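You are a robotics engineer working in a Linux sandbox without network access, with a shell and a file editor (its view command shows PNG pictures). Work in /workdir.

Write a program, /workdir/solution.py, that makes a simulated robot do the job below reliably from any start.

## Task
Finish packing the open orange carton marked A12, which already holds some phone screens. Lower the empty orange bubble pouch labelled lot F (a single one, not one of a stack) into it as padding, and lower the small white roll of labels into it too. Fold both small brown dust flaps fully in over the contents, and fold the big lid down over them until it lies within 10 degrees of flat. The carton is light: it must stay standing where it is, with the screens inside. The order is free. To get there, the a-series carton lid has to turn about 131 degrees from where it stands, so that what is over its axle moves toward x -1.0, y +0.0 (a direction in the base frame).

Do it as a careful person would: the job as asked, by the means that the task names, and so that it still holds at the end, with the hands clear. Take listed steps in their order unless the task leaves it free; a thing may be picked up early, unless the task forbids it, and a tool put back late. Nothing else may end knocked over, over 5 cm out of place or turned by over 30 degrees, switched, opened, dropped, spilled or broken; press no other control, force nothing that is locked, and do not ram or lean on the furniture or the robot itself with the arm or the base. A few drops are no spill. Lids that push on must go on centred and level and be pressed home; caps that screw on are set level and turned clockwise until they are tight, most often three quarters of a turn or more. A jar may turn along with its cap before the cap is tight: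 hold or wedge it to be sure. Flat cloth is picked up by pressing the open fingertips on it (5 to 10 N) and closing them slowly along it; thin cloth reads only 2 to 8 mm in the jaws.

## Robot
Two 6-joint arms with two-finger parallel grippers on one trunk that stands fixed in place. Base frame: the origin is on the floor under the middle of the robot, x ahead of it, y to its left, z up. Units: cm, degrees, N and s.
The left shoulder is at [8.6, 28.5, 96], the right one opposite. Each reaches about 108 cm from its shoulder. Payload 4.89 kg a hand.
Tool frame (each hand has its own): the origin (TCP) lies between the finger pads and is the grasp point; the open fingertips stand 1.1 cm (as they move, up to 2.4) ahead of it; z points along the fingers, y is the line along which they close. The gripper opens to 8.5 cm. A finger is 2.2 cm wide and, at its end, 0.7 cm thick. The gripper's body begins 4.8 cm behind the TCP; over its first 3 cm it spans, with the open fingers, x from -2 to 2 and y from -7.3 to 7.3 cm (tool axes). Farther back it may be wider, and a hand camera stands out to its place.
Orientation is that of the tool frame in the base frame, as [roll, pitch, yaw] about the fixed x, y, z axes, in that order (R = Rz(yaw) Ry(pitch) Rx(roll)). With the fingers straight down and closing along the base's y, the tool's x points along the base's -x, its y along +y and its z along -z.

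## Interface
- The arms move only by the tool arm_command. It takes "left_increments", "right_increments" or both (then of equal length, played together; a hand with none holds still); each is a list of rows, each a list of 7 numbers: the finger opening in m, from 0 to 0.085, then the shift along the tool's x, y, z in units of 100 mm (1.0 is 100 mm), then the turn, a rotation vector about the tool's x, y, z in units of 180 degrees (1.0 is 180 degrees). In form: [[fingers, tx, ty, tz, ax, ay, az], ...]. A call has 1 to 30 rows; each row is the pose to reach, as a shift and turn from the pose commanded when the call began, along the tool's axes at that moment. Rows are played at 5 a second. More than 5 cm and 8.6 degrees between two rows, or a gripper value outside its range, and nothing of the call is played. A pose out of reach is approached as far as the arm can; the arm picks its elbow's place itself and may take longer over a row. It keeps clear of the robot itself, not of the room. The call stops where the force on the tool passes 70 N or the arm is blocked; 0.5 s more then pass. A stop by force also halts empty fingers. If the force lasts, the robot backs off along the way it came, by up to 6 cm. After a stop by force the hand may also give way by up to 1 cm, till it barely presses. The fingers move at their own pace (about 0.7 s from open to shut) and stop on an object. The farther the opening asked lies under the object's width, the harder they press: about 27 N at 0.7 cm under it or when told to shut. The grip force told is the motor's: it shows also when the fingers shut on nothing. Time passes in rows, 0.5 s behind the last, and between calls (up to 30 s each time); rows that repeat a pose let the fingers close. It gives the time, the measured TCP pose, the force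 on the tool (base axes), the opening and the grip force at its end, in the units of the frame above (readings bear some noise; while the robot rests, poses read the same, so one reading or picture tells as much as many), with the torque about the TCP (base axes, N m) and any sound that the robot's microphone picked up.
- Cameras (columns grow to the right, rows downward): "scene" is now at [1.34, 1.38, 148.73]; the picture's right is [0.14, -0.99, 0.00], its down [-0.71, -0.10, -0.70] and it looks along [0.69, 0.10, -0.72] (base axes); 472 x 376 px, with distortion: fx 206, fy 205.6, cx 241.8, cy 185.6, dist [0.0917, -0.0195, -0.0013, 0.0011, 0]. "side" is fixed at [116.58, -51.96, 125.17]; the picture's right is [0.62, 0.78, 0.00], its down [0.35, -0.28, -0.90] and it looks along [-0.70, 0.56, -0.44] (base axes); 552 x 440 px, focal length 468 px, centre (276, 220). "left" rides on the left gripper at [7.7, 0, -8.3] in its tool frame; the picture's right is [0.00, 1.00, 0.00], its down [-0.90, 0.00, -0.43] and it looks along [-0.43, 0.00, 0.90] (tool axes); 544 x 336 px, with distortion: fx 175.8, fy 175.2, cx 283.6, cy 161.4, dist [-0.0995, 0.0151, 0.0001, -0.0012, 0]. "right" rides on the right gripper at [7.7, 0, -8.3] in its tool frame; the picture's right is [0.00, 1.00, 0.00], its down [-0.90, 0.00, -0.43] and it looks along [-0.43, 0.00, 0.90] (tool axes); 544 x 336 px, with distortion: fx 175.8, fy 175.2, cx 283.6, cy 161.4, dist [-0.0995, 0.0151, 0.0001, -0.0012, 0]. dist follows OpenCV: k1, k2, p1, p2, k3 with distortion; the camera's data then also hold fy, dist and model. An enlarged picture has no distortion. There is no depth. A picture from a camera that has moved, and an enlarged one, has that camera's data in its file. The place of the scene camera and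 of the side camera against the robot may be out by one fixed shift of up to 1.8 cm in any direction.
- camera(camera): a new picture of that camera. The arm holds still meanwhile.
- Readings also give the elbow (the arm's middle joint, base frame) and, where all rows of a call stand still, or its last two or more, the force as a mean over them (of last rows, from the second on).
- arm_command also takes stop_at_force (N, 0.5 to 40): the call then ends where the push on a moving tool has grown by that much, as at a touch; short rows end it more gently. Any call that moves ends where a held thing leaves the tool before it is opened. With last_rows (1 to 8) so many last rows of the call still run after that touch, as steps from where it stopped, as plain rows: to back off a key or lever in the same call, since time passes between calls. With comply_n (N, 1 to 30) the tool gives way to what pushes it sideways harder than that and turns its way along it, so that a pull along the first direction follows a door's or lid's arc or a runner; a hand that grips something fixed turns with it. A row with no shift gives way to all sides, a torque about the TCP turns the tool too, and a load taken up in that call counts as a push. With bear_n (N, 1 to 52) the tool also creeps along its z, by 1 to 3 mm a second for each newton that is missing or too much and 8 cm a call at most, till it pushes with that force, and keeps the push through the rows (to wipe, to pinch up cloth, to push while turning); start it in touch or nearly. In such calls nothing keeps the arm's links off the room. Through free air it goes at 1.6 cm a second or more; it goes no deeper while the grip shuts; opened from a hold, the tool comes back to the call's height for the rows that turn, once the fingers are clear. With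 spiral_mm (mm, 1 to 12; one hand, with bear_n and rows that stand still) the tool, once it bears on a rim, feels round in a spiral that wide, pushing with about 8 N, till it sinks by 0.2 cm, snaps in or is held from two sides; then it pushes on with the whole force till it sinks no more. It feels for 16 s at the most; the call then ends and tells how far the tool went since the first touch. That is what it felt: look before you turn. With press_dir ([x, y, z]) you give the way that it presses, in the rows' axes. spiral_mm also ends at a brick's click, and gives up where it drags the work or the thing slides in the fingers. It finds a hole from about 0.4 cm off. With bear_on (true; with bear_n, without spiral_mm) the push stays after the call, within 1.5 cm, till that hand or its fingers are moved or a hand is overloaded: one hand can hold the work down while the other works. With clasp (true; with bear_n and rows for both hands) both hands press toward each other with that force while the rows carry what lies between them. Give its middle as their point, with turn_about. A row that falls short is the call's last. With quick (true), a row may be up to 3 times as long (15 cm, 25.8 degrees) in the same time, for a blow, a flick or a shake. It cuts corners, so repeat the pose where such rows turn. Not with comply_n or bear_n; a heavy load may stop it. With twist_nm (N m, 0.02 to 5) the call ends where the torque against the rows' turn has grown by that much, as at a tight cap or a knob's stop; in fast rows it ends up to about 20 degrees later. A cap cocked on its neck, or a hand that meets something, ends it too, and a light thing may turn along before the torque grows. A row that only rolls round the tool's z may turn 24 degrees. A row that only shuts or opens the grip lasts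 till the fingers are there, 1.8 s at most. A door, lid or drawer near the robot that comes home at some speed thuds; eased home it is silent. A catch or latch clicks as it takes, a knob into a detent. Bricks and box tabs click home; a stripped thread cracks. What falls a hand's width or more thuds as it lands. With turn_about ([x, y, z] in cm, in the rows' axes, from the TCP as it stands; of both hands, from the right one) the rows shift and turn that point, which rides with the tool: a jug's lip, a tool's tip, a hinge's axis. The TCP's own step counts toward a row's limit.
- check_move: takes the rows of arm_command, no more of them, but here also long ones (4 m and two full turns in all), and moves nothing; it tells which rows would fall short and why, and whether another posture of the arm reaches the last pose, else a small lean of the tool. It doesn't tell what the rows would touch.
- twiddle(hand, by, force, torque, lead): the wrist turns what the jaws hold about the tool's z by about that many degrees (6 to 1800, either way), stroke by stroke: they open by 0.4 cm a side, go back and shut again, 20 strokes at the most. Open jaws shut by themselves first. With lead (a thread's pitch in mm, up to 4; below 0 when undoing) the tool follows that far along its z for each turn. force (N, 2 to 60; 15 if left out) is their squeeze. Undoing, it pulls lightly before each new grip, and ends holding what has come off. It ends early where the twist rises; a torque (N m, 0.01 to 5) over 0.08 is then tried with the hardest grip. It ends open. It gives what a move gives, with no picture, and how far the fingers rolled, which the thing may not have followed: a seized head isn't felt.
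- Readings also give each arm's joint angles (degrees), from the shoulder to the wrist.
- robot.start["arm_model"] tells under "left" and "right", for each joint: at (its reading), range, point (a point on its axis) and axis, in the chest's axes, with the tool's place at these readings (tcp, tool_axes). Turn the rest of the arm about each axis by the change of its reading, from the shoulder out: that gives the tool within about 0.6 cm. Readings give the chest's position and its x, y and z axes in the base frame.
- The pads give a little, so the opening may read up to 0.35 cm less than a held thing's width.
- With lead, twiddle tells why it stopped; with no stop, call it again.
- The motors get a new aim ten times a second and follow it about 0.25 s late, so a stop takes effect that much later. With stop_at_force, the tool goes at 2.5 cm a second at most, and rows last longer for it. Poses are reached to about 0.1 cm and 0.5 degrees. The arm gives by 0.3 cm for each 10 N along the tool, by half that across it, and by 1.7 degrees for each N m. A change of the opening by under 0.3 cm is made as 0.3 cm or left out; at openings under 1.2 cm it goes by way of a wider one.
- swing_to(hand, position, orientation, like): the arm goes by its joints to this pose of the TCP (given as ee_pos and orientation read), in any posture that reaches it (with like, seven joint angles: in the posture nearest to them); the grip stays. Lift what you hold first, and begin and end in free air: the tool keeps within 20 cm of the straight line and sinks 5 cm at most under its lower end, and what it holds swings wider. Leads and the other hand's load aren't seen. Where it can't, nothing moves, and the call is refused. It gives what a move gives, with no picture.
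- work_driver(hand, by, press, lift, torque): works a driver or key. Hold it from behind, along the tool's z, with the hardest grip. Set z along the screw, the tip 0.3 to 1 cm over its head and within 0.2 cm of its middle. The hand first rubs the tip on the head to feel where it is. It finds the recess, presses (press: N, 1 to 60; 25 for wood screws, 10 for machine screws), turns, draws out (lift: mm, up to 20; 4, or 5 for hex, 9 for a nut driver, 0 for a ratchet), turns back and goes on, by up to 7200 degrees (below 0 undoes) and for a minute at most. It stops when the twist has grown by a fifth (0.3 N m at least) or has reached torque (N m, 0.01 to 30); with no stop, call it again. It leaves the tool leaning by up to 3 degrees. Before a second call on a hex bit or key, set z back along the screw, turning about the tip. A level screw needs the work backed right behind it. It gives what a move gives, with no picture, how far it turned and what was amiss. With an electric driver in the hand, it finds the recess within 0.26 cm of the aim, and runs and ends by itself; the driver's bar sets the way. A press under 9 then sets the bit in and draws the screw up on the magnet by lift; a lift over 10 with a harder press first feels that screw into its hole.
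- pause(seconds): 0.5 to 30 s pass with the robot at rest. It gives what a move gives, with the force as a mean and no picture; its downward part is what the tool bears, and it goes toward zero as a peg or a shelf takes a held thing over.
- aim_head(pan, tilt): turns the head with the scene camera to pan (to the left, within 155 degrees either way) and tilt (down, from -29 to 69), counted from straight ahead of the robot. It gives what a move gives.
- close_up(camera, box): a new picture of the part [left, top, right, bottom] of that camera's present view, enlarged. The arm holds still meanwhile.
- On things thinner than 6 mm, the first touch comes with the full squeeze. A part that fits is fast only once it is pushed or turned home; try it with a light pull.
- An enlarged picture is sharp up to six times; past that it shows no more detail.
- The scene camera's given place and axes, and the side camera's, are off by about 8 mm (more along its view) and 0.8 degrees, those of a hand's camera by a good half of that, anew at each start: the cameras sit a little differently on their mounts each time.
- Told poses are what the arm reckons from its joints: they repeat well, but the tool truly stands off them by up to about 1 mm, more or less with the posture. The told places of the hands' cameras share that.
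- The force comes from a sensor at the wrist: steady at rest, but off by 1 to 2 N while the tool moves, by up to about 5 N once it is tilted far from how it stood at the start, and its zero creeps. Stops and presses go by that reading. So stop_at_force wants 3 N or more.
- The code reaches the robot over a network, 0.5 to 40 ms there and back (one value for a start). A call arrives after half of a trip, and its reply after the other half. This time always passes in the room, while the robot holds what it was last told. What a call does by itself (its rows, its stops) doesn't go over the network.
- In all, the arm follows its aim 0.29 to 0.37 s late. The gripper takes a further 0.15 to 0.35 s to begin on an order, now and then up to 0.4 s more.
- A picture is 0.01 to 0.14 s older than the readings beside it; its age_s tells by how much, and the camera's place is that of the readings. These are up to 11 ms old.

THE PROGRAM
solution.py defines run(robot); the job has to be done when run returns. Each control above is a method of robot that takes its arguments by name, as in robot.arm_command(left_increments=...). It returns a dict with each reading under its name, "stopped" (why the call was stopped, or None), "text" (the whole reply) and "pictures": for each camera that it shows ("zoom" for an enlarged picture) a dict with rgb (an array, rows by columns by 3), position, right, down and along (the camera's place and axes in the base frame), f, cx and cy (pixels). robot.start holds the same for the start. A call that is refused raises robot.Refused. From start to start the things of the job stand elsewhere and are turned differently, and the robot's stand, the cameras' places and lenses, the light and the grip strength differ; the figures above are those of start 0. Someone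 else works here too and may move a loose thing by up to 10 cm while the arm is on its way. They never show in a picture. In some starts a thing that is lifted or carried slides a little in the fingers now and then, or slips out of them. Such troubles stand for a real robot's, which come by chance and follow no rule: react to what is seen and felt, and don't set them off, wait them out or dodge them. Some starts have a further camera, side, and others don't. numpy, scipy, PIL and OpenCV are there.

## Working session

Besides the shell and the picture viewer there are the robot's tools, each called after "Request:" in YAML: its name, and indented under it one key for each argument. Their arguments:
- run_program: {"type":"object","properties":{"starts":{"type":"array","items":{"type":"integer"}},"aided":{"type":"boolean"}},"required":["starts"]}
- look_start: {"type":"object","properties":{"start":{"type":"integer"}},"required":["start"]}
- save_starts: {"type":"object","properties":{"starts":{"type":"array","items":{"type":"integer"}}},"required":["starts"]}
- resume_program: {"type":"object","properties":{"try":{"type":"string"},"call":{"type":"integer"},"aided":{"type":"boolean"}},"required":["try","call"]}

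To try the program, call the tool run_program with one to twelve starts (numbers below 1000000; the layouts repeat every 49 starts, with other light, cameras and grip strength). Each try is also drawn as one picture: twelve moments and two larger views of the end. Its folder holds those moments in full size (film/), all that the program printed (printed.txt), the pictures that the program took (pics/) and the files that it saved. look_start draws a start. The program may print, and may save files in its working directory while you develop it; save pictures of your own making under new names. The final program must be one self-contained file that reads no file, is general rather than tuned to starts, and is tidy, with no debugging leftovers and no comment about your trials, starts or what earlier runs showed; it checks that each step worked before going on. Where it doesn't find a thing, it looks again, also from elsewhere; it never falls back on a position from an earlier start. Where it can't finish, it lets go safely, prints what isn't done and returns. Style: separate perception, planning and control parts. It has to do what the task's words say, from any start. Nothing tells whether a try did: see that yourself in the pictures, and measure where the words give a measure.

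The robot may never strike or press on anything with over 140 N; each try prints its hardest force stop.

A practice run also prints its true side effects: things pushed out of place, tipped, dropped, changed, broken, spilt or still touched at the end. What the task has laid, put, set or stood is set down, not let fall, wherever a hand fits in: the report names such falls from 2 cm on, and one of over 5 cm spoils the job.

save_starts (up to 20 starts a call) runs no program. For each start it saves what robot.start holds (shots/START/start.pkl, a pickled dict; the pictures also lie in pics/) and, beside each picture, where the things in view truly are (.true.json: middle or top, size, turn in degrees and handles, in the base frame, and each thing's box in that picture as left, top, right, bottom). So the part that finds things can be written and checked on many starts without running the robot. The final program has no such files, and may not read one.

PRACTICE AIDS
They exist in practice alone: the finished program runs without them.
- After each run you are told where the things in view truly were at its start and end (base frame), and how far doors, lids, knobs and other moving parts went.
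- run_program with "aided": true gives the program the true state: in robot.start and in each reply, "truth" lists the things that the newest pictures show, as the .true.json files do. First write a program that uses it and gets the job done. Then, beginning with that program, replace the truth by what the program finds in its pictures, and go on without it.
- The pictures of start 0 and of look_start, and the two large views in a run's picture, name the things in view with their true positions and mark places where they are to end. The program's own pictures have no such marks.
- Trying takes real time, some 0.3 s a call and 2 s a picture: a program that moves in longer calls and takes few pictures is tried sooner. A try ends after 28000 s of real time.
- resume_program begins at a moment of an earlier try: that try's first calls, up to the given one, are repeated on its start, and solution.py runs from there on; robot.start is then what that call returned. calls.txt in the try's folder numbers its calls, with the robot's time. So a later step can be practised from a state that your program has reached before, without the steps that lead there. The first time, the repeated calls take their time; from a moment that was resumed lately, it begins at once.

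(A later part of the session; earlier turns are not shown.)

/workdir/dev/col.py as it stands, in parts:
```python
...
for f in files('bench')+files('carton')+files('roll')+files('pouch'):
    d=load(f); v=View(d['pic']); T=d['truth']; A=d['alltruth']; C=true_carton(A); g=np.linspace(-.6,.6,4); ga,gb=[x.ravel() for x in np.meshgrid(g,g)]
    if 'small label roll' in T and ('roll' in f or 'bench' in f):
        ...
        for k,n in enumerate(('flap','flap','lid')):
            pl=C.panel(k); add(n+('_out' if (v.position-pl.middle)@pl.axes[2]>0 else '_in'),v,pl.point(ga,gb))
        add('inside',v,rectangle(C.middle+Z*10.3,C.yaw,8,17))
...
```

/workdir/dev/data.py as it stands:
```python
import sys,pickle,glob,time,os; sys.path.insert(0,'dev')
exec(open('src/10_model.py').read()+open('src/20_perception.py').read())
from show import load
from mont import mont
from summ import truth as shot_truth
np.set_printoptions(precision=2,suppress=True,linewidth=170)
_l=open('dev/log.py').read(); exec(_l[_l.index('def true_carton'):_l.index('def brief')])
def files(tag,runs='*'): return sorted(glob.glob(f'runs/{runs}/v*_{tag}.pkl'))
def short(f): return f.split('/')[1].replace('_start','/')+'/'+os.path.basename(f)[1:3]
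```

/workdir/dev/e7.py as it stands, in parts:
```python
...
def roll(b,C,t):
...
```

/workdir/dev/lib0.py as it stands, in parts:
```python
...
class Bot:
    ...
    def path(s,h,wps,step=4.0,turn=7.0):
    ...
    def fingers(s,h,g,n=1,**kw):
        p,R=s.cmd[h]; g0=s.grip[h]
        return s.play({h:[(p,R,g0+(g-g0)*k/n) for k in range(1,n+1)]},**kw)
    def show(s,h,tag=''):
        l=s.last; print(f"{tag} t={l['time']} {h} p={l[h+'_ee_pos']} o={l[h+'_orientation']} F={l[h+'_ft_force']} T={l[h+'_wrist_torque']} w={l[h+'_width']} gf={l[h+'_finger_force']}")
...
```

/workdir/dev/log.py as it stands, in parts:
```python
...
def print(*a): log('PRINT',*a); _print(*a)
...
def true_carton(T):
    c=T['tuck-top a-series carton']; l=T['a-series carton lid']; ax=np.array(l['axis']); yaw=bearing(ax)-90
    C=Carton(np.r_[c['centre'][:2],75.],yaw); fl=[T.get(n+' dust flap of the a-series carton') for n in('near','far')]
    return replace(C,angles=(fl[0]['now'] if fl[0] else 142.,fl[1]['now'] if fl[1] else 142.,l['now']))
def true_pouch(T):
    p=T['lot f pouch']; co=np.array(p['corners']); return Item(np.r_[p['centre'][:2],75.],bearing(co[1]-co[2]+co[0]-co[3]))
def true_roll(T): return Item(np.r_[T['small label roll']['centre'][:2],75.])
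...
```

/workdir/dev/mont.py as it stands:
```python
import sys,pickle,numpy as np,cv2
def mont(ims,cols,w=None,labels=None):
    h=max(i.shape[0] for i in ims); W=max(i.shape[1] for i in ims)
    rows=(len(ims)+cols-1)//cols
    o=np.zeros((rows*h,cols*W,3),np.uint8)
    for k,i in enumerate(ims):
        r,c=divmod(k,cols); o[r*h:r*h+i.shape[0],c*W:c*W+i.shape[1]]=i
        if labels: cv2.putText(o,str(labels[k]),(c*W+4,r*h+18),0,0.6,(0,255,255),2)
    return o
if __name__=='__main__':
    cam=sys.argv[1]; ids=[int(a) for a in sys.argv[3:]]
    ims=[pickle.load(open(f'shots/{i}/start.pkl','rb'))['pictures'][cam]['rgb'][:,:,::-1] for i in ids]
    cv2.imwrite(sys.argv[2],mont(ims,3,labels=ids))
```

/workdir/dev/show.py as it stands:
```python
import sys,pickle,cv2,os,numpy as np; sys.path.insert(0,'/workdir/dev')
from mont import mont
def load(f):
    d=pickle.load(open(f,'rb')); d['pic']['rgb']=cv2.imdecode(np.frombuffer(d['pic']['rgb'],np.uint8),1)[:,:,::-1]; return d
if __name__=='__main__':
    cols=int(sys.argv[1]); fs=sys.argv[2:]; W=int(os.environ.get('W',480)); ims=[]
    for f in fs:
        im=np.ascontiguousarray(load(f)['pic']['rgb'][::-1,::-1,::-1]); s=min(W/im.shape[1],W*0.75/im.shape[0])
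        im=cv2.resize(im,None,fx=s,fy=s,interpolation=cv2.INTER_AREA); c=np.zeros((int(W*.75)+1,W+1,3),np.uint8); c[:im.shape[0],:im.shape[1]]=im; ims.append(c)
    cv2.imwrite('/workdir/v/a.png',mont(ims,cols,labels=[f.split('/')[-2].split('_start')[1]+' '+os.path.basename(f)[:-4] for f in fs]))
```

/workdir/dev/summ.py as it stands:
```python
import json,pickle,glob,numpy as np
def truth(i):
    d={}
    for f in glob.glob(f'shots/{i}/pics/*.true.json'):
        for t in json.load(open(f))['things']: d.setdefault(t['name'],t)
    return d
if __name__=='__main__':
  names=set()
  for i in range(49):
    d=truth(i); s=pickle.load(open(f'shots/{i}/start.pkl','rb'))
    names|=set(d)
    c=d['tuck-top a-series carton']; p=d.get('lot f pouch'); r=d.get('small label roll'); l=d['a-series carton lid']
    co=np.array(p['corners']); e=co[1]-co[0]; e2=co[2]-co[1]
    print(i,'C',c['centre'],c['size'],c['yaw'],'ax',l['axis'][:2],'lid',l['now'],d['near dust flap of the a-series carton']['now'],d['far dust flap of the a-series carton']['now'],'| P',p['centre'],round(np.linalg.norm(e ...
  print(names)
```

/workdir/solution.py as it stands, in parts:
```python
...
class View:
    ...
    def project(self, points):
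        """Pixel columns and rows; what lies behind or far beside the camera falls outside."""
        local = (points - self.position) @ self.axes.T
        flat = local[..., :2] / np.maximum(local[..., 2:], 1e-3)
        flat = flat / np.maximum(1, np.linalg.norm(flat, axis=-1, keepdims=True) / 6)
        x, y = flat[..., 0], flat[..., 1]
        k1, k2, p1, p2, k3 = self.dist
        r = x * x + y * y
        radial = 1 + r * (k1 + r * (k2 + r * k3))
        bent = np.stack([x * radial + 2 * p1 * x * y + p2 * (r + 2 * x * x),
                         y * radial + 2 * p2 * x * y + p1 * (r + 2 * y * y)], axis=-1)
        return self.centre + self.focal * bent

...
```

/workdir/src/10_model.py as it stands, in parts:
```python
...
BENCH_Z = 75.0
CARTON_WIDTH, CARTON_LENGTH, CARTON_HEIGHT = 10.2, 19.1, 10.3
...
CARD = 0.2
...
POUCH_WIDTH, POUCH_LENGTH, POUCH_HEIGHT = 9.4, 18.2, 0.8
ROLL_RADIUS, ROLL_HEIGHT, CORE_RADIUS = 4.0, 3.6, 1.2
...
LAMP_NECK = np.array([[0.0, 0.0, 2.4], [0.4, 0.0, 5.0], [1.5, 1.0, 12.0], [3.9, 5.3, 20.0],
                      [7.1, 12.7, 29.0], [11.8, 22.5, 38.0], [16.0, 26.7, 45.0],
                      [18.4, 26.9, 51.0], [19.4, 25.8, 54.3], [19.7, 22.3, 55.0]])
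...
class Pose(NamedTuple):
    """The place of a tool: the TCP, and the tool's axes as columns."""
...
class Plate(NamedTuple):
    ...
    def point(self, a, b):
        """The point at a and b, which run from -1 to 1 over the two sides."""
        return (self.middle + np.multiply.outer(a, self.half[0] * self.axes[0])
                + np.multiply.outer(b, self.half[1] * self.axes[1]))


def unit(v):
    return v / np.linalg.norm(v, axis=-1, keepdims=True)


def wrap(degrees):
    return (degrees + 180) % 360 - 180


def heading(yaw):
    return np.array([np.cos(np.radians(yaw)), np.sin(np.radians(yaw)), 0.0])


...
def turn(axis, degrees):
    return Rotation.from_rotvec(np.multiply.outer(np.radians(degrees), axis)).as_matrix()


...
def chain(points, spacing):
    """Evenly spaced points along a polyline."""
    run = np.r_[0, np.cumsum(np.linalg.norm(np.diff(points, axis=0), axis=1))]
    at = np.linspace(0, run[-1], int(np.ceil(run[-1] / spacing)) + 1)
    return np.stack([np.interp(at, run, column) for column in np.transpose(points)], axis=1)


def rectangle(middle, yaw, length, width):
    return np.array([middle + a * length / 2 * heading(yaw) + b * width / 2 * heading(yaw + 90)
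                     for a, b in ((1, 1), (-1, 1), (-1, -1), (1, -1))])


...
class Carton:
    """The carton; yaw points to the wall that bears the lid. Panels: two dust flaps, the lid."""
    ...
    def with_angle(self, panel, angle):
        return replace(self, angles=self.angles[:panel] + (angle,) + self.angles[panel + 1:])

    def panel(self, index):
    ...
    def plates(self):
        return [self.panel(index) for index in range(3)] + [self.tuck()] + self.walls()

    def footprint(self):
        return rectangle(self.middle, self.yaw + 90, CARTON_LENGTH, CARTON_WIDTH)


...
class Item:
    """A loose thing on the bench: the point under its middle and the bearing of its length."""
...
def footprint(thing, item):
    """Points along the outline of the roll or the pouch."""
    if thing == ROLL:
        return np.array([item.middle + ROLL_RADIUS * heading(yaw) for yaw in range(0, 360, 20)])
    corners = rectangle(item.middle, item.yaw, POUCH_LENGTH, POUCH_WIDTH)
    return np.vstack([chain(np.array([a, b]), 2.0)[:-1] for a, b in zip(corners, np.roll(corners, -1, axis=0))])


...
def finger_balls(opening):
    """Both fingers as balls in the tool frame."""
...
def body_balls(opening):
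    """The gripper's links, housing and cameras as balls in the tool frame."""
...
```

```bash
cd /workdir && cat > src/20_perception.py <<'E'


# ======================================================================================
# Perception
# ======================================================================================

WORK_AREA = np.array([[x, y, BENCH_Z] for x in (54, 104) for y in (-46, 38)])
LAMP_AREA = np.array([[x, y, BENCH_Z] for x in (46, 72) for y in (-66, -36)])
# The outline of the open fingers' pads as the hand's camera sees it, in the tool frame.
PAD_OUTLINE = np.array([[-1.1, 4.25, -2.3], [-1.1, 4.25, 1.1], [1.1, 4.25, 1.1], [1.1, 4.95, 1.1],
                        [1.1, 4.95, 0.5]])


def ramp(value, low, high):
    return np.clip((value - low) / (high - low), 0, 1)


class View:
    """A picture with its camera's data; shift corrects the camera's place, and hand (balls) hides
    part of it. Its maps tell for each pixel, from 0 to 1, how well a word fits."""

    def __init__(self, picture, shift=0.0, hand=()):
        self.position = np.array(picture["position"]) + shift
        self.axes = np.array([picture["right"], picture["down"], picture["along"]])
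        self.focal = np.array([picture["f"], picture.get("fy", picture["f"])])
        self.centre = np.array([picture["cx"], picture["cy"]])
        self.dist = np.array(picture.get("dist", np.zeros(5)))
        self.size = np.array(picture["rgb"].shape[1::-1])
        rgb = cv2.GaussianBlur(np.float32(picture["rgb"]), (0, 0), 0.7)
        self.colour = cv2.cvtColor(rgb / 255, cv2.COLOR_RGB2Lab) * np.float32([1, 1.5, 1.5])
        red, green, blue = np.moveaxis(rgb + 1, -1, 0)
        self.orange = ramp(green / red, 0.78, 0.62) * ramp(blue / green, 1.0, 0.85) * ramp(red, 35, 60)
        self.white = ramp(blue / red, 0.88, 1.0) * ramp(green / red, 0.88, 0.96) * ramp(green, 70, 120)
        self.dark = ramp(red, 125, 85) * (1 - self.orange)
        self.free = np.ones(red.shape, np.float32)
        for ball in hand:
            depth = (ball[:3] - self.position) @ self.axes[2]
            if depth > 2.5:
                cv2.circle(self.free, self.project(ball[:3]).astype(int).tolist(),
                           int(self.focal[0] * ball[3] / depth) + 2, 0, -1)

    def project(self, points):
        """Pixel columns and rows; what lies behind or far beside the camera falls outside."""
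        local = (points - self.position) @ self.axes.T
        flat = local[..., :2] / np.maximum(local[..., 2:], 1e-3)
        flat = flat / np.maximum(1, np.linalg.norm(flat, axis=-1, keepdims=True) / 6)
        x, y = flat[..., 0], flat[..., 1]
        k1, k2, p1, p2, k3 = self.dist
        r = x * x + y * y
        radial = 1 + r * (k1 + r * (k2 + r * k3))
        bent = np.stack([x * radial + 2 * p1 * x * y + p2 * (r + 2 * x * x),
                         y * radial + 2 * p2 * x * y + p1 * (r + 2 * y * y)], axis=-1)
        return self.centre + self.focal * bent

    def box_around(self, points):
        pixels = self.project(points)
        low, high = np.clip([pixels.min(axis=0), pixels.max(axis=0)], 0, self.size).astype(int)
        return [*low.tolist(), *high.tolist()] if np.all(high - low > 16) else None

    def at(self, image, points):
        """The values of a map where the points show."""
        pixels = np.float32(self.project(points).reshape(-1, 2))
        rows = np.resize(pixels, (-(-len(pixels) // 1024), 1024, 2))
        values = cv2.remap(image, rows, None, cv2.INTER_LINEAR, borderMode=cv2.BORDER_REPLICATE)
        return values.reshape(-1, *image.shape[2:])[:len(pixels)].reshape(points.shape[:-1] + image.shape[2:])

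    def sees(self, points, plates=()):
        """Which points show, hidden neither by the hand nor by one of the plates."""
        pixels = self.project(points)
        seen = np.all((pixels > 1) & (pixels < self.size - 2), axis=-1) & (self.at(self.free, points) > 0.5)
        for plate in plates:
            eye, far = plate.local(self.position), plate.local(points)
            behind = far[..., 2] * np.sign(eye[2]) < -0.25
            crossing = eye + (far - eye) * (eye[2] / np.where(behind, eye[2] - far[..., 2], 1))[..., None]
            seen &= ~(behind & np.all(np.abs(crossing[..., :2]) < plate.half[:2] + 0.1, axis=-1))
        return seen

    def across(self, points, tangents):
        """The directions that cross lines in the picture."""
        return unit(np.cross(tangents, points - self.position))

    def contrast(self, points, across, step):
        """From 0 to 1, how clearly the colours to both sides of the points differ."""
        one, other = (self.at(self.colour, points + side * step * across) for side in (1, -1))
        return ramp(np.linalg.norm(one - other, axis=-1), 3, 14)


def grid_over(area, step):
    (x0, y0, z), (x1, y1, _) = np.min(area, axis=0), np.max(area, axis=0)
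    return np.array([[x, y, z] for x in np.arange(x0, x1 + 0.01, step) for y in np.arange(y0, y1 + 0.01, step)])


def square_around(middle, half):
    return rectangle(middle, 0, 2 * half, 2 * half)


def marks(segments, count):
    """Points along segments, clear of their ends, and their directions."""
    starts, ends = np.transpose(segments, (1, 0, 2))
    shares = (np.arange(count)[:, None, None] + 0.5) / count
    return (starts + shares * (ends - starts)).reshape(-1, 3), np.tile(unit(ends - starts), (count, 1))


def sides_of(corners):
    return list(zip(corners, np.roll(corners, -1, axis=0)))


def ring(radius, count=24):
    return radius * np.array([heading(yaw) for yaw in np.arange(count) * 360 / count])


def share(values, seen):
    """The mean of the values that are seen; it shrinks where less than half of them are."""
    return (values * seen).sum(axis=-1) / np.maximum(seen.sum(axis=-1), seen.shape[-1] / 2)


def fit_edges(view, image, model, guess, spread, reaches, plates=(), strong=8.0):
    """Adjusts a model's numbers until its lines lie on edges of the image.

    model gives points and directions; spread tells how far each number may be from its guess.
    Each of reaches is a round that looks so far for the edges; a step of strong counts fully.
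    """
    numbers = guess = np.array(guess, float)
    for reach in reaches:
        points, tangents = model(numbers)
        across = view.across(points, tangents)
        offsets = np.arange(-reach - 0.3, reach + 0.31, 0.05)
        lines = points[:, None] + offsets[:, None] * across[:, None]
        profiles = np.mean([view.at(image, lines + along * tangents[:, None]) for along in (-0.15, 0, 0.15)], axis=0)
        steps = (profiles[:, 4:] - profiles[:, :-4]).reshape(len(points), len(offsets) - 4, -1)
        steps, offsets = np.linalg.norm(steps, axis=-1), offsets[2:-2]
        peaks = np.argmax(steps * np.exp(-0.5 * (offsets / reach) ** 2), axis=1)
        near = steps ** 4 * (np.abs(offsets - offsets[peaks, None]) < 0.16) + 1e-12
        found = points + (near @ offsets / near.sum(axis=1))[:, None] * across
        weights = view.sees(points, plates) * np.minimum(steps[np.arange(len(peaks)), peaks] / strong, 1)

        def residuals(trial):
            misses = np.sum((model(trial)[0] - found) * across, axis=1) / (0.25 * reach)
            return np.r_[weights * np.sign(misses) * np.sqrt(np.log1p(misses ** 2)), (trial - guess) / spread]

        numbers = least_squares(residuals, numbers, x_scale=spread, max_nfev=12).x
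    return numbers


class MountCheck:
    """Finds how far a hand's camera sits from its told place, by the dark outline of the open fingers.

    They stand still in its pictures while the background changes.
    """

    def __init__(self):
        self.pictures = []
        self.error = np.zeros(3)

    def add(self, picture, pose):
        self.pictures.append(np.float32(picture["rgb"]))
        view = View({**picture, "rgb": np.mean(self.pictures, axis=0)})
        light = np.minimum(view.colour[..., 0], 50)
        sides = [PAD_OUTLINE, (PAD_OUTLINE * [1, -1, 1])[::-1]]
        points, tangents = marks([pair for side in sides for pair in zip(side, side[1:])], 8)
        points, tangents = pose.p + points @ pose.R.T, tangents @ pose.R.T
        outward = 0.1 * view.across(points, tangents)
        shifts = np.array(list(itertools.product(np.arange(-1.0, 1.01, 0.1), repeat=3)))
        trials = points - shifts[:, None] @ pose.R.T
        scores = np.mean(view.at(light, trials + outward) - view.at(light, trials - outward), axis=1)
        self.error = fit_edges(view, light, lambda shift: (points - pose.R @ shift, tangents),
                               shifts[np.argmax(scores)], 0.5, (0.15, 0.1))


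def find_lamp(view):
    """Slides the gooseneck's shape over the bench until it lies on a thin line of the picture."""
    neck = chain(LAMP_NECK[1:], 1.0)
    middles, best = grid_over(LAMP_AREA, 0.4), None
    for yaw in (0, -4, 4, -8, 8):
        points = middles[:, None] + neck @ turn(Z, yaw).T
        across = 1.1 * view.across(points, np.gradient(points, axis=1))
        on, one, other = (view.at(view.colour, points + side * across) for side in (0, 1, -1))
        lines = np.minimum(np.linalg.norm(on - one, axis=-1), np.linalg.norm(on - other, axis=-1))
        scores = share(ramp(lines, 3, 20), view.sees(points)) - 0.01 * abs(yaw)
        if best is None or scores.max() > best[0]:
            best = scores.max(), Item(middles[np.argmax(scores)], yaw)
    SCORE[0] = best[0]
    return best[1] if best[0] > 0.3 else None


def find_roll(view, area, plates=()):
    """The white disc with its brown core, standing on the level of area."""
    def likeness(middles):
        def mean(image, radius):
            points = middles[:, None] + Z * ROLL_HEIGHT + ring(radius)
            return share(view.at(image, points), view.sees(points, plates))

        face = np.minimum(mean(view.white, 1.8), mean(view.white, 3.4))
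        return face * mean(1 - view.white, 0.7) * (0.4 + 0.6 * mean(1 - view.white, 4.7))

    def circles(place):
        points = np.vstack([ring(ROLL_RADIUS, 48), ring(CORE_RADIUS)])
        return np.r_[place, area[0][2] + ROLL_HEIGHT] + points, unit(np.cross(Z, points))

    middles = grid_over(area, 0.5)
    middles = middles[view.at(view.white, middles[:, None] + Z * ROLL_HEIGHT + ring(2.6, 8)).mean(axis=1) > 0.3]
    if not len(middles):
        return None
    place = fit_edges(view, view.colour, circles, middles[np.argmax(likeness(middles)), :2], 1.0, (0.4, 0.2), plates)
    middle = np.r_[place, area[0][2]]
    SCORE[0] = likeness(middle[None])[0]
    return Item(middle) if likeness(middle[None])[0] > 0.4 else None


def find_pouch(view, area, plates=()):
    """The orange rectangle of a single pouch with nothing dark on it; a stack's top shows larger."""
    def likeness(middles, yaw, length=POUCH_LENGTH):
        def mean(image, grown):
            outline, _ = marks(sides_of(rectangle(Z * 0.6, yaw, length + 2 * grown, POUCH_WIDTH + 2 * grown)), 8)
            points = middles[:, None] + outline
            return share(view.at(image, points), view.sees(points, plates))

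        return (mean(view.orange, -0.4) + mean(1 - view.dark, -2.5)) / 2 - mean(view.orange, 0.9)

    def outline(numbers):
        x, y, yaw, length = numbers
        points, tangents = marks(sides_of(rectangle(np.array([x, y, BENCH_Z]), yaw, length, POUCH_WIDTH)), 14)
        side_shows = np.sum(np.cross(tangents, Z) * (view.position - points), axis=1) > 0
        return points + np.outer(np.where(side_shows, POUCH_NEAR, POUCH_FAR), Z), tangents

    middles = grid_over(area, 0.8)
    around = middles[:, None] + Z * POUCH_HEIGHT + ring(3.5, 12)
    middles = middles[(view.at(view.orange, around) * view.sees(around, plates)).mean(axis=1) > 0.25]
    if not len(middles):
        return None
    yaws = range(0, 180, 6)
    scores = np.array([likeness(middles, yaw) for yaw in yaws])
    row, column = np.unravel_index(np.argmax(scores), scores.shape)
    x, y, yaw, length = fit_edges(view, view.orange, outline, [*middles[column, :2], yaws[row], POUCH_LENGTH],
                                  [1, 1, 6, 0.5], (1.0, 0.5, 0.25), plates, strong=0.3)
    middle = np.array([x, y, BENCH_Z])
    SCORE[0] = likeness(middle[None], yaw, length)[0], length
    return Item(middle, yaw) if likeness(middle[None], yaw, length)[0] > 0.6 else None


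POUCH_NEAR, POUCH_FAR = 0.1, 0.7
SCORE = [0]


def panel_edges(carton, index):
    corners = carton.panel(index).point(np.array([-1, 1, 1, -1]), np.array([-1, -1, 1, 1]))
    return sides_of(corners)[:3]


def carton_edges(carton):
    """Points and directions along the rim (counted twice), the foot and the panels."""
    rim = sides_of(rectangle(carton.middle + Z * CARTON_HEIGHT, carton.yaw, CARTON_WIDTH - CARD, CARTON_LENGTH - CARD))
    panels = [edge for index in range(3) for edge in panel_edges(carton, index)]
    return marks(rim + rim + sides_of(carton.footprint()) + panels, 7)


def carton_likeness(view, carton, middles, step):
    """How well the carton's edges show if it stands at each of middles."""
    points, tangents = carton_edges(carton)
    seen = view.sees(points, carton.plates())
    trials = points[seen] + (middles - carton.middle)[:, None]
    return view.contrast(trials, view.across(points, tangents)[seen], step).sum(axis=1) / max(seen.sum(), 60)


def panel_angle(view, carton, index):
    """The angle at which a panel's edges show best."""
    def likeness(angle):
        turned = carton.with_angle(index, angle)
        points, tangents = marks(panel_edges(turned, index), 12)
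        seen = view.sees(points, turned.plates())
        return share(view.contrast(points, view.across(points, tangents), 0.15), seen)

    return max(np.arange(-6.0, 170.0, 2.0), key=likeness)


def fit_carton(view, guess):
    def built(numbers):
        return Carton(np.r_[numbers[:2], BENCH_Z], numbers[2], tuple(numbers[3:]))

    return built(fit_edges(view, view.colour, lambda numbers: carton_edges(built(numbers)),
                           [*guess.middle[:2], guess.yaw, *guess.angles], [1, 1, 5, 10, 10, 10],
                           (0.8, 0.4, 0.2), guess.plates()))


def find_carton(view, guess=None):
    """Searches around guess, or else wherever the picture shows a dark opening over the bench."""
    if guess is None:
        middles = grid_over(WORK_AREA, 0.8)
        inside, outside = (view.at(view.dark, middles[:, None] + Z * CARTON_HEIGHT + ring(radius)).mean(axis=1)
                           for radius in (3.5, 12))
        middles = middles[np.argsort(outside - inside)[:150]]
        trials = [Carton(middles[0], yaw) for yaw in range(-180, 180, 5)]
    else:
        middles = grid_over(square_around(guess.middle, 3), 0.5)
        trials = [replace(guess, yaw=guess.yaw + twist) for twist in (0, -4, 4)]
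    scores = np.array([carton_likeness(view, trial, middles, 0.5) for trial in trials])
    fits = [fit_carton(view, replace(trials[row], middle=middles[np.argmax(scores[row])]))
            for row in np.argsort(-scores.max(axis=1))[:1 if guess else 4]]
    scores = [carton_likeness(view, fit, fit.middle[None], 0.2)[0] for fit in fits]
    SCORE[0] = np.array(scores)
    return fits[np.argmax(scores)] if max(scores) > 0.3 else None
E
cat > dev/fing2.py <<'E'
exec(open('dev/data.py').read())
E_=[]
for i in range(49):
    s=pickle.load(open(f'shots/{i}/start.pkl','rb'))
    for c in('left','right'):
        pose=Pose(np.array(s[c+'_ee_pos']),Rotation.from_euler('xyz',s[c+'_orientation'],degrees=True).as_matrix())
        m=MountCheck(); t0=time.time(); m.add(s['pictures'][c],pose); E_.append(m.error)
E_=np.array(E_); print(time.time()-t0,E_.mean(0),E_.std(0),np.abs(E_).max(0),np.percentile(np.linalg.norm(E_,axis=1),[0,10,50,90,100]))
for f in files('lamp'):
    d=load(f); m=MountCheck(); m.add(d['pic'],Pose(*d['pose'])); i=int(f.split('_start')[1].split('/')[0]); print(short(f),m.error,E_[2*i] if i<49 else '')
E
python3 dev/fing2.py
```

```text
0.13884449005126953 [ 0.06 -0.01  0.19] [0.35 0.28 0.49] [1.11 0.81 1.23] [0.1  0.3  0.64 0.97 1.39]
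015/0/01 [-0.48  0.07  0.47] [-0.4   0.15  0.54]
016/1/01 [-0.02  0.51 -0.23] [ 0.01  0.47 -0.26]
016/20/01 [ 0.11  0.44 -0.17] [ 0.14  0.45 -0.2 ]
016/35/01 [ 0.05  0.01 -0.44] [ 0.06  0.02 -0.42]
016/4/01 [0.17 0.35 0.39] [0.15 0.37 0.48]
016/45/01 [-0.24  0.03 -0.08] [-0.16  0.04 -0.16]
016/7/01 [-0.33  0.17  1.2 ] [-0.05 -0.36  0.82]
017/140/01 [-0.34 -0.05 -0.4 ] 
017/179/01 [-0.05  0.03  0.62] 
017/44/01 [-0.54 -0.23  0.33] [-0.51 -0.19  0.35]
017/45/01 [-0.25  0.   -0.09] [-0.16  0.04 -0.16]
017/53/01 [-0.16  0.52  0.53] 
017/57/01 [ 0.56 -0.28 -0.08] 
017/62/01 [0.55 0.49 0.38] 
017/96/01 [-0.24  0.04  0.3 ] 
```

```bash
cd /workdir && cat > dev/fing3.py <<'E'
exec(open('dev/data.py').read())
ims=[]
for f in ['runs/016_start7/v01_lamp.pkl','runs/017_start179/v01_lamp.pkl','runs/017_start140/v01_lamp.pkl']:
    d=load(f); p,R=pose=Pose(*d['pose']); m=MountCheck(); m.add(d['pic'],pose); v=View(d['pic'],R@m.error); im=cv2.resize((255*(d['pic']['rgb']/255.)**0.6).astype(np.uint8),None,fx=4,fy=4,interpolation=cv2.INTER_CUBIC)
    for s in(-1,1):
        q=(v.project((PAD_OUTLINE*[1,s,1])@R.T+p)+0.5)*4-0.5; cv2.polylines(im,[np.int32(q*16)],False,(255,0,0),1,cv2.LINE_AA,4)
    ims.append(np.ascontiguousarray(im[4*175:4*265,4*150:4*420][::-1,::-1,::-1])); print(d['width'],m.error)
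cv2.imwrite('v/a.png',mont(ims,1))
E
python3 dev/fing3.py
```

```text
8.51 [-0.33  0.17  1.2 ]
8.51 [-0.05  0.03  0.62]
8.53 [-0.34 -0.05 -0.4 ]
```

View /workdir/v/a.png

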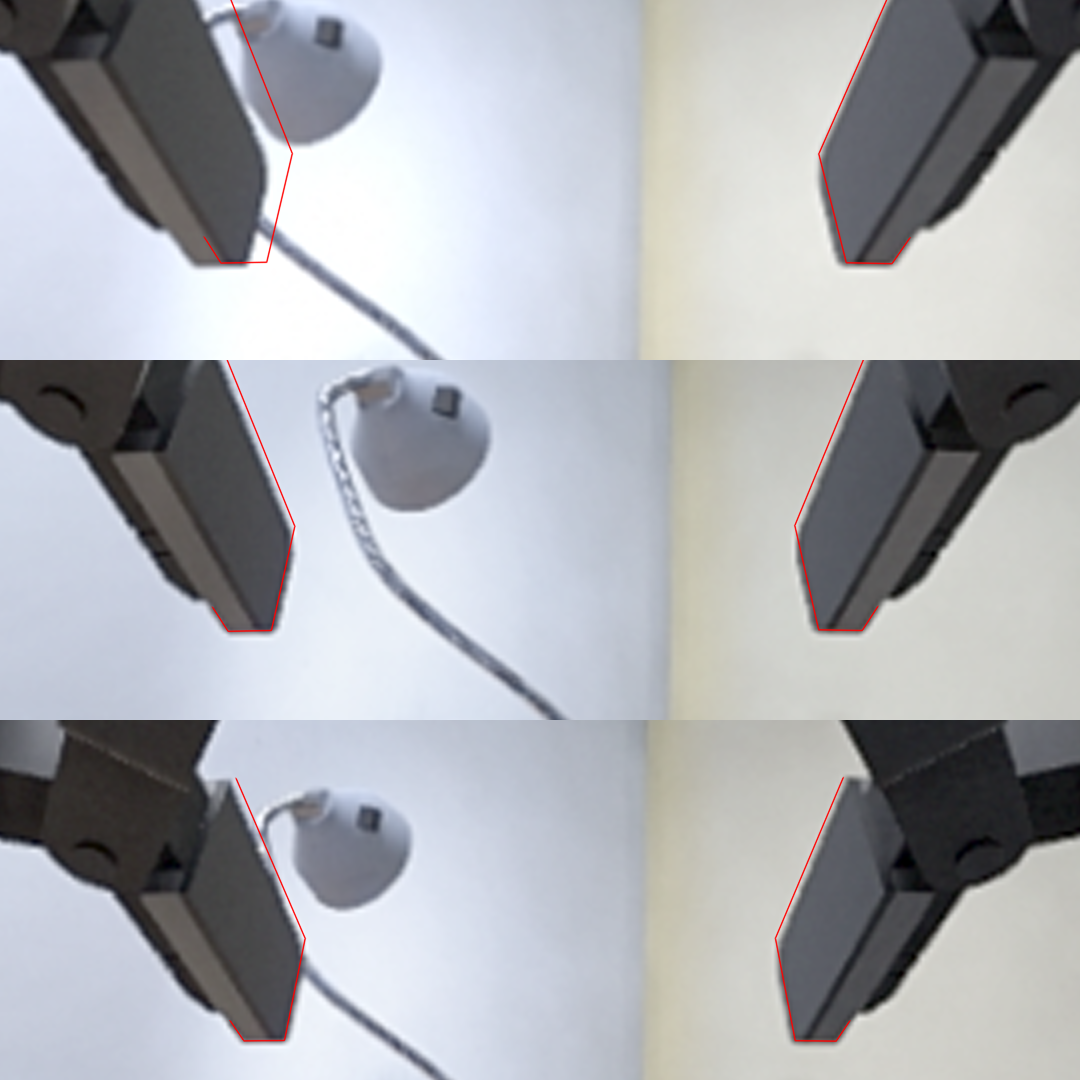

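```bash
cd /workdir && cat >> dev/data.py <<'E'
def hand_balls(d):
    p,R=d['pose']; b=np.vstack([finger_balls(d['width']),body_balls(d['width'])]); return np.c_[b[:,:3]@R.T+p,b[:,3]]
CAL=pickle.load(open('dev/cal.pkl','rb')) if os.path.exists('dev/cal.pkl') else {}
def start_of(f): return int(f.split('_start')[1].split('/')[0])
def getview(f):
    d=load(f); e=d['error'] if np.any(d['error']) else CAL.get((start_of(f),d['hand']),np.zeros(3))
    return d,View(d['pic'],d['pose'][1]@e,hand_balls(d))
def draw(d,v,segs,col=(255,255,0),im=None):
    im=np.ascontiguousarray(d['pic']['rgb'][:,:,::-1]) if im is None else im
    for a,b in segs:
        q=v.project(np.linspace(a,b,8)); cv2.polylines(im,[np.int32(q*16)],False,col,1,cv2.LINE_AA,4)
    return im
E
cat > dev/t_bench.py <<'E'
exec(open('dev/data.py').read())
for f in files('bench',sys.argv[1] if sys.argv[1:] else '*'):
    d,v=getview(f); A=d['alltruth']; t0=time.time(); o=[short(f)]
    C=find_carton(v); T=true_carton(A); o+=['C',SCORE[0],C and (C.middle-T.middle)[:2],C and f"{wrap(C.yaw-T.yaw):.1f}",C and np.round(np.array(C.angles)-T.angles)]; t1=time.time()
    pl=(C or T).plates()
    r=find_roll(v,WORK_AREA,pl); o+=[f'R {SCORE[0]:.2f}',r and (r.middle-true_roll(A).middle)[:2]]; t2=time.time()
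    p=find_pouch(v,WORK_AREA,pl); o+=['P',np.array(SCORE[0]),p and (p.middle-true_pouch(A).middle)[:2],p and f"{wrap(2*(p.yaw-true_pouch(A).yaw))/2:.1f}"]; t3=time.time()
    d,v=getview(f.replace('v02_bench','v01_lamp')); l=find_lamp(v); o+=[f'L {SCORE[0]:.2f}',l and ((l.middle-true_pouch(A).middle-[58.8-83.9,-51.3+20.5,0])[:2],l.yaw)]
    print(*o,f"| {t1-t0:.0f} {t2-t1:.0f} {t3-t2:.0f} {time.time()-t3:.0f}",flush=True)
E
python3 dev/t_bench.py
```

```text
015/0/02 C [0.7  0.7  0.69 0.7 ] [-0.45  0.19] -0.2 [ 4. -9. -5.] R 0.86 [-0.88  0.24] P [ 0.86 18.22] [-0.85 -0.02] -0.5 L 0.83 (array([-0. , -0.3]), 0) | 1 0 1 1
016/1/02 C [0.69 0.66 0.64 0.65] [ 0.09 -0.68] -0.4 [  3. -20.   3.] R 0.98 [-0.11 -0.71] P [ 0.89 18.2 ] [-0.15 -0.9 ] -0.4 L 0.82 (array([-1. , -0.3]), 0) | 1 0 2 1
016/20/02 C [0.66 0.69 0.71 0.66] [-0.55 -0.77] -178.3 [16. -2.  4.] R 0.89 [-0.21 -0.66] P [ 0.89 18.2 ] [-0.28 -0.81] 0.5 L 0.77 (array([-1.8,  0.7]), 0) | 1 0 1 1
016/35/02 C [0.66 0.6  0.69 0.67] [0.04 0.34] -0.1 [-1.  2. -1.] R 0.87 [0.25 0.4 ] P [ 0.86 18.19] [0.11 0.18] 0.0 L 0.76 (array([-0.6,  0.3]), 0) | 1 0 1 1
016/4/02 C [0.76 0.79 0.79 0.81] [ 0.41 -0.14] 178.7 [-0. 10. -3.] R 0.92 [ 0.29 -0.26] P [ 0.85 18.38] [ 0.52 -0.57] -0.2 L 0.76 (array([-0.6, -0.9]), 0) | 1 0 1 1
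016/7/02 C [0.72 0.73 0.72 0.72] [-0.55  0.42] 179.9 [ 4. -2.  2.] R 0.85 [-0.59 -0.36] P [ 0.89 18.69] [-0.2  -0.37] 0.1 L 0.89 (array([-0.8,  0.3]), 0) | 1 0 1 1
017/140/02 C [0.68 0.6  0.63 0.56] [-1.35 -0.21] 179.3 [-3.  3. -6.] R 0.88 [-1.22  0.25] P [ 0.83 17.95] [-1.37 -0.15] -0.8 L 0.79 (array([-1.8,  1.7]), 0) | 1 0 1 1
017/179/02 C [0.73 0.7  0.66 0.74] [-0.08  0.04] -0.6 [-11.  -7.  -3.] R 0.93 [-0.26 -0.1 ] P [ 0.89 18.46] [-0.25 -0.33] -0.2 L 0.81 (array([-1. ,  0.5]), 0) | 1 0 1 1
017/44/02 C [0.68 0.61 0.6  0.44] [-1.4  0.1] -0.4 [ 0.  1. -1.] R 0.59 [-1.12  0.23] P [ 0.7  18.21] [12.45 12.99] 20.0 L 0.74 (array([-2.6,  2.5]), 0) | 1 0 1 1
017/45/02 C [0.65 0.67 0.66 0.68] [-1.05 -0.46] -1.5 [-32.   2.  -1.] R 0.88 [-0.68 -0.09] P [ 0.87 18.12] [-0.9 -0.4] -0.1 L 0.77 (array([-2.8,  2.5]), 0) | 1 0 1 1
017/53/02 C [0.79 0.78 0.73 0.78] [-0.62 -0.64] -179.9 [ 7.  7. -5.] R 0.95 [-0.61 -0.72] P [ 0.85 18.33] [-0.62 -1.03] 0.0 L 0.76 (array([-1.4, -0.1]), 0) | 1 0 1 1
017/57/02 C [0.8  0.72 0.77 0.77] [0.78 0.49] -179.8 [11.  6. -3.] R 0.81 [0.88 0.39] P [ 0.82 18.16] [1.08 0.23] -0.2 L 0.76 (array([ 0.6, -1.1]), 0) | 1 0 1 1
017/62/02 C [0.74 0.71 0.75 0.7 ] [ 0.86 -0.29] -180.0 [-3. -4. -8.] R 0.93 [ 0.62 -0.58] P [ 0.87 18.56] [ 0.93 -0.78] -0.0 L 0.75 (array([ 0.8, -2.5]), 0) | 1 0 1 1
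017/96/02 C [0.8  0.73 0.79 0.79] [-0.32  0.05] 180.0 [-8.  1. -4.] R 0.85 [-0.55  0.11] P [ 0.88 18.24] [-0.5  -0.15] -0.4 L 0.86 (array([-1. ,  0.3]), 0) | 1 0 1 1
```

```bash
cd /workdir && python3 - <<'E'
s=open('src/20_perception.py').read()
a=s.index("def fit_edges("); b=s.index("class MountCheck")
s=s[:a]+'''def nearest_edges(view, image, points, tangents, reach):
    """Looks across lines for edges of the image: where they are, the way across, and their steps."""
    across = view.across(points, tangents)
    offsets = np.arange(-reach - 0.3, reach + 0.31, 0.05)
    lines = points[:, None] + offsets[:, None] * across[:, None]
    profiles = np.mean([view.at(image, lines + along * tangents[:, None]) for along in (-0.15, 0, 0.15)], axis=0)
    steps = (profiles[:, 4:] - profiles[:, :-4]).reshape(len(points), len(offsets) - 4, -1)
    steps, offsets = np.linalg.norm(steps, axis=-1), offsets[2:-2]
    peaks = np.argmax(steps * np.exp(-0.5 * (offsets / reach) ** 2), axis=1)
    near = steps ** 4 * (np.abs(offsets - offsets[peaks, None]) < 0.16) + 1e-12
    return points + (near @ offsets / near.sum(axis=1))[:, None] * across, across, steps[np.arange(len(peaks)), peaks]


def fit_edges(view, image, model, guess, spread, reaches, plates=(), strong=8.0):
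    """Adjusts a model's numbers until its lines lie on edges of the image.

    model gives points and directions; spread tells how far each number may be from its guess.
    Each of reaches is a round that looks so far for the edges; a step of strong counts fully.
    """
    numbers = guess = np.array(guess, float)
    for reach in reaches:
        points, tangents = model(numbers)
        found, across, steps = nearest_edges(view, image, points, tangents, reach)
        weights = view.sees(points, plates) * np.minimum(steps / strong, 1)

        def residuals(trial):
            misses = np.sum((model(trial)[0] - found) * across, axis=1) / (0.25 * reach)
            return np.r_[weights * np.sign(misses) * np.sqrt(np.log1p(misses ** 2)), (trial - guess) / spread]

        numbers = least_squares(residuals, numbers, x_scale=spread, max_nfev=12).x
    return numbers


'''+s[b:]
s=s.replace('''    def contrast(self, points, across, step):
        """From 0 to 1, how clearly the colours to both sides of the points differ."""
        one, other = (self.at(self.colour, points + side * step * across) for side in (1, -1))
        return ramp(np.linalg.norm(one - other, axis=-1), 3, 14)
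''','''    def contrast(self, points, tangents, step):
        """From 0 to 1, how much more the colour changes across the lines than along them."""
        across = self.across(points, tangents)
        along = unit(np.cross(across, points - self.position))
        changes = [np.linalg.norm(self.at(self.colour, points + step * way) - self.at(self.colour, points - step * way),
                                  axis=-1) for way in (across, along)]
        return ramp(changes[0] - 1.5 * changes[1], 0, 6)
''')
s=s.replace("view.contrast(trials, view.across(points, tangents)[seen], step).sum(axis=1) / max(seen.sum(), 60)","(view.contrast(trials, tangents[seen], step) - 0.35).sum(axis=1) / len(points)")
s=s.replace("view.contrast(points, view.across(points, tangents), 0.15)","view.contrast(points, tangents, 0.15)")
s=s.replace("if max(scores) > 0.3 else","if max(scores) > 0.1 else")
s=s.replace('''        x, y, yaw, length = numbers
        points, tangents = marks(sides_of(rectangle(np.array([x, y, BENCH_Z]), yaw, length, POUCH_WIDTH)), 14)''','''        points, tangents = marks(sides_of(rectangle(np.r_[numbers[:2], BENCH_Z], *numbers[2:])), 14)''')
s=s.replace('''    x, y, yaw, length = fit_edges(view, view.orange, outline, [*middles[column, :2], yaws[row], POUCH_LENGTH],
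                                  [1, 1, 6, 0.5], (1.0, 0.5, 0.25), plates, strong=0.3)''','''    guess = [*middles[column, :2], yaws[row], POUCH_LENGTH, POUCH_WIDTH]
    x, y, yaw, length, width = fit_edges(view, view.orange, outline, guess, [1, 1, 6, 0.5, 0.3],
                                         (1.0, 0.5, 0.25), plates, strong=0.3)''')
s=s.replace("[0], length\n","[0], length, width\n").replace("mean(view.orange, 0.9)","mean(view.orange, 0.7)")
open('src/20_perception.py','w').write(s)
E
python3 dev/t_bench.py | cut -c1-170
```

```text
015/0/02 C [0.38 0.31 0.36 0.37] [-0.61  0.19] -0.3 [  4. -13.  -0.] R 0.86 [-0.88  0.24] P [ 0.88 18.22  9.04] [-0.99  0.02] -0.6 L 0.83 (array([-0. , -0.3]), 0) | 1 0 1
016/1/02 C [0.38 0.32 0.32 0.25] [ 0.1  -0.94] -0.4 [ -3. -12.  -2.] R 0.98 [-0.11 -0.71] P [ 0.9  18.21  9.14] [-0.23 -0.88] -0.4 L 0.82 (array([-1. , -0.3]), 0) | 1 0 2
016/20/02 C [0.32 0.27 0.31 0.33] [-0.29 -1.26] 0.8 [-10.  -8.  -4.] R 0.89 [-0.21 -0.66] P [ 0.9  18.19  9.09] [-0.39 -0.78] 0.6 L 0.77 (array([-1.8,  0.7]), 0) | 1 0 1 
016/35/02 C [0.35 0.33 0.37 0.25] [0.04 0.34] -0.1 [-1.  2. -1.] R 0.87 [0.25 0.4 ] P [ 0.85 18.19  9.18] [0.07 0.19] 0.2 L 0.76 (array([-0.6,  0.3]), 0) | 1 0 1 1
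016/4/02 C [0.39 0.41 0.39 0.25] [ 0.52 -0.17] 0.1 [14. -4. -3.] R 0.92 [ 0.29 -0.26] P [ 0.85 18.39  9.13] [ 0.46 -0.56] -0.2 L 0.76 (array([-0.6, -0.9]), 0) | 1 0 1 1
016/7/02 C [0.39 0.39 0.39 0.3 ] [-0.55  0.4 ] -0.2 [ 2.  4. -3.] R 0.85 [-0.59 -0.36] P [ 0.88 18.7   9.36] [-0.21 -0.37] 0.2 L 0.89 (array([-0.8,  0.3]), 0) | 1 0 1 1
017/140/02 C [0.26 0.36 0.31 0.28] [-0.92 -0.25] -0.3 [  1. -13.  10.] R 0.88 [-1.22  0.25] P [ 0.78 18.2   9.33] [12.63 20.17] 8.8 L 0.79 (array([-1.8,  1.7]), 0) | 1 0 
017/179/02 C [0.43 0.33 0.44 0.3 ] [-0.04  0.05] -0.2 [ 7. -8. -3.] R 0.93 [-0.26 -0.1 ] P [ 0.89 18.46  9.26] [-0.27 -0.32] -0.3 L 0.81 (array([-1. ,  0.5]), 0) | 1 0 1 
017/44/02 C [0.23 0.2  0.19 0.1 ] [-1.4  0.1] -0.4 [ 0.  1. -1.] R 0.59 [-1.12  0.23] P [ 0.64 18.21  9.79] [12.54 13.02] 19.8 L 0.74 (array([-2.6,  2.5]), 0) | 1 0 1 1
017/45/02 C [0.29 0.3  0.28 0.16] [-1.08 -0.45] -1.1 [-31.   2.  -1.] R 0.88 [-0.68 -0.09] P [ 0.88 18.11  9.05] [-1.04 -0.36] -0.1 L 0.77 (array([-2.8,  2.5]), 0) | 1 0 
017/53/02 C [0.38 0.36 0.39 0.29] [-0.51 -0.69] -0.7 [ 3.  1. -5.] R 0.95 [-0.61 -0.72] P [ 0.86 18.34  9.05] [-0.76 -0.99] 0.0 L 0.76 (array([-1.4, -0.1]), 0) | 1 0 1 1
017/57/02 C [0.4  0.4  0.41 0.29] [0.87 0.28] 0.6 [ 2. -3. -6.] R 0.81 [0.88 0.39] P [ 0.83 18.17  8.98] [0.91 0.27] -0.1 L 0.76 (array([ 0.6, -1.1]), 0) | 1 0 1 1
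017/62/02 C [0.38 0.37 0.28 0.37] [ 0.85 -0.3 ] 0.2 [ 4. -4.  9.] R 0.93 [ 0.62 -0.58] P [ 0.86 18.57  9.36] [ 0.93 -0.78] 0.0 L 0.75 (array([ 0.8, -2.5]), 0) | 1 0 1 1
017/96/02 C [0.37 0.38 0.39 0.28] [-0.24  0.06] -0.0 [ 2. -8. -1.] R 0.85 [-0.55  0.11] P [ 0.87 18.24  9.14] [-0.58 -0.13] -0.3 L 0.86 (array([-1. ,  0.3]), 0) | 1 0 1 1
```

```bash
cd /workdir && cat > dev/ov2.py <<'E'
exec(open('dev/data.py').read())
ims=[]
for f in sys.argv[1:]:
    d,v=getview(f); A=d['alltruth']; C=find_carton(v); im=draw(d,v,[e for k in range(3) for e in panel_edges(C,k)]+sides_of(C.footprint()+Z*10.3))
    p=find_pouch(v,WORK_AREA,C.plates())
    if p: draw(d,v,sides_of(rectangle(p.middle+Z*.6,p.yaw,18.2,9.4)),(0,255,0),im)
    im[v.free<.5]//=2; ims.append(np.ascontiguousarray(im[::-1,::-1])); ims.append(cv2.cvtColor(np.uint8(v.orange*255)[::-1,::-1],cv2.COLOR_GRAY2BGR))
cv2.imwrite('v/a.png',mont(ims,2))
E
python3 dev/ov2.py runs/017_start140/v02_bench.pkl runs/017_start44/v02_bench.pkl
```

```text
(no output)
```

View /workdir/v/a.png

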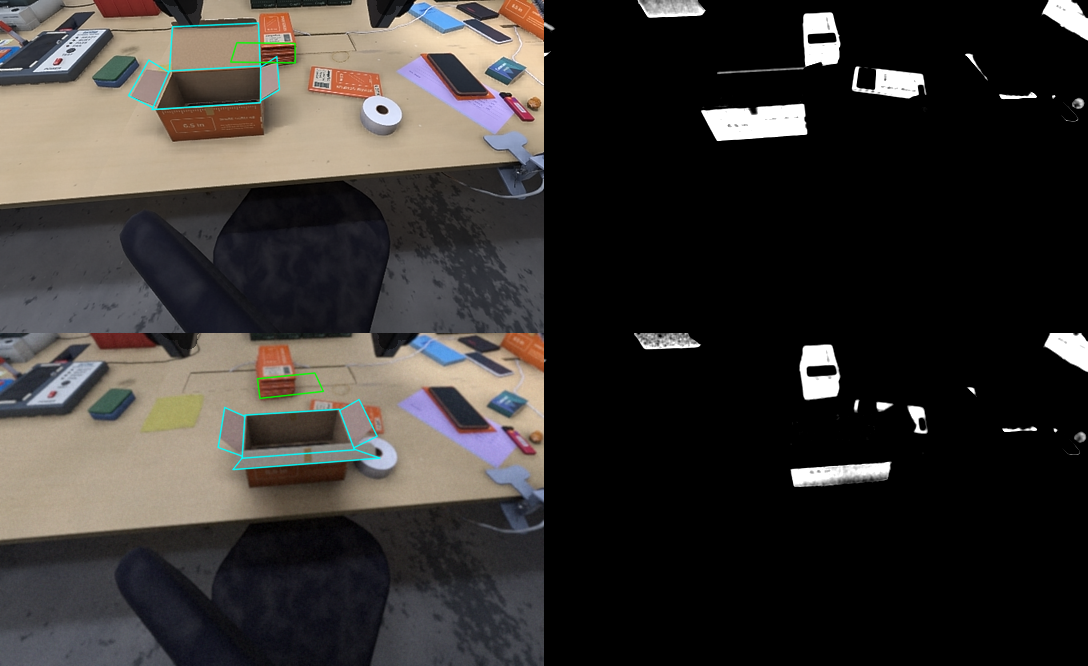

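```bash
cd /workdir && python3 - <<'E'
s=open('src/20_perception.py').read()
s=s.replace('''def share(values, seen):
    """The mean of the values that are seen; it shrinks where less than half of them are."""
    return (values * seen).sum(axis=-1) / np.maximum(seen.sum(axis=-1), seen.shape[-1] / 2)
''','''def share(values, seen, enough=0.5):
    """The mean of the values that are seen; it shrinks where not enough of them are."""
    return (values * seen).sum(axis=-1) / np.maximum(seen.sum(axis=-1), enough * seen.shape[-1])
''')
s=s.replace('''            return share(view.at(image, points), view.sees(points, plates))

        return (mean(view.orange, -0.4) + mean(1 - view.dark, -2.5)) / 2 - mean(view.orange, 0.7)''','''            return share(view.at(image, points), view.sees(points, plates), 0.85)

        return mean(view.orange, -0.45) * mean(1 - view.orange, 0.7) ** 2 * mean(1 - view.dark, -2.5) ** 0.5''')
s=s.replace("yaw, length)[0] > 0.6 else","yaw, length)[0] > 0.5 else")
open('src/20_perception.py','w').write(s)
E
cat > dev/gt.py <<'E'
exec(open('dev/data.py').read())
CAL.clear(); obs={}
for f in files('carton')+files('roll')+files('bench'):
    d,v=getview(f); A=d['alltruth']; T=true_carton(A); pose=Pose(*d['pose']); key=(start_of(f),d['hand']); L=[]
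    if 'roll' not in f and T.angles[2]>90:
        C=find_carton(v,T)
        if C is None: continue
        rim=lambda c: marks(sides_of(rectangle(c.middle+Z*CARTON_HEIGHT,c.yaw,CARTON_WIDTH-CARD,CARTON_LENGTH-CARD))+sides_of(c.footprint()),10)
        p,t=rim(C); fo,ac,st=nearest_edges(v,v.colour,p,t,0.25); ok=v.sees(p,C.plates())&(st>4); L.append((rim(T)[0][ok],fo[ok],ac[ok]))
    if 'small label roll' in d['truth'] and ('roll' in f or 'bench' in f):
        R0=true_roll(A).middle; r=find_roll(v,square_around(R0,2),T.plates())
        if r:
            c=ring(4,48); p=r.middle+Z*3.6+c; fo,ac,st=nearest_edges(v,v.colour,p,unit(np.cross(Z,c)),0.2); ok=v.sees(p,T.plates())&(st>4); L.append(((R0+Z*3.6+c)[ok],fo[ok],ac[ok]))
    for P,fo,ac in L: obs.setdefault(key,[]).append(((P-v.position)@pose.R,unit(np.cross(np.cross(fo-v.position,ac),fo-v.position))@pose.R))
out={}
for key,L in obs.items():
    P=np.vstack([l[0] for l in L]); N=np.vstack([l[1] for l in L])
    res=lambda q: np.r_[np.sum(((P-q[:3])@Rotation.from_rotvec(np.radians(q[3:])).as_matrix())*N,1)/0.1, q[:3]/0.3*4, q[3:]/0.26*4]
    s=least_squares(res,np.zeros(6),loss='soft_l1'); out[key]=s.x
    if len(L)>=4: print(key,len(L),s.x,np.median(np.abs(s.fun))*0.1)
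pickle.dump({k:v for k,v in out.items() if len(obs[k])>=4},open('dev/gt.pkl','wb'))
E
python3 dev/gt.py
```

```text
(0, 'left') 8 [-0.35  0.05  0.18  0.14 -0.36 -0.33] 0.042993879310422756
(1, 'left') 6 [ 0.18  0.4  -0.4  -0.42 -0.19 -0.14] 0.05136318363475745
(20, 'left') 8 [ 0.31  0.32 -0.33 -0.57 -0.55  0.35] 0.06631363155566428
(35, 'left') 6 [-0.01 -0.05 -0.55  0.11  0.23  0.13] 0.06112989690305781
(4, 'left') 9 [-0.    0.27  0.    0.03  0.36 -0.07] 0.02767217538706568
(7, 'left') 8 [-0.55 -0.04  1.03 -0.08 -0.05  0.16] 0.07525906031482954
(140, 'left') 8 [-0.19 -0.26 -0.37 -0.38 -0.61 -0.45] 0.04993575750295243
(179, 'left') 6 [-0.01 -0.02  0.28 -0.08 -0.22 -0.12] 0.04132389620205679
(45, 'left') 8 [-0.02  0.18 -0.3  -0.21 -0.62  0.03] 0.07031291857335997
(53, 'left') 6 [-0.12  0.47  0.22 -0.32 -0.4  -0.09] 0.04809907844305544
(53, 'right') 4 [ 0.15 -0.15 -0.14 -0.03  0.03  0.01] 0.049721884588171505
(57, 'left') 6 [ 0.64 -0.26 -0.36  0.16  0.06  0.19] 0.06765856633868339
(62, 'left') 6 [0.57 0.58 0.05 0.13 0.1  0.06] 0.05275709172160159
(96, 'left') 9 [-0.15  0.13  0.15  0.15 -0.27 -0.16] 0.04232051305156759
```

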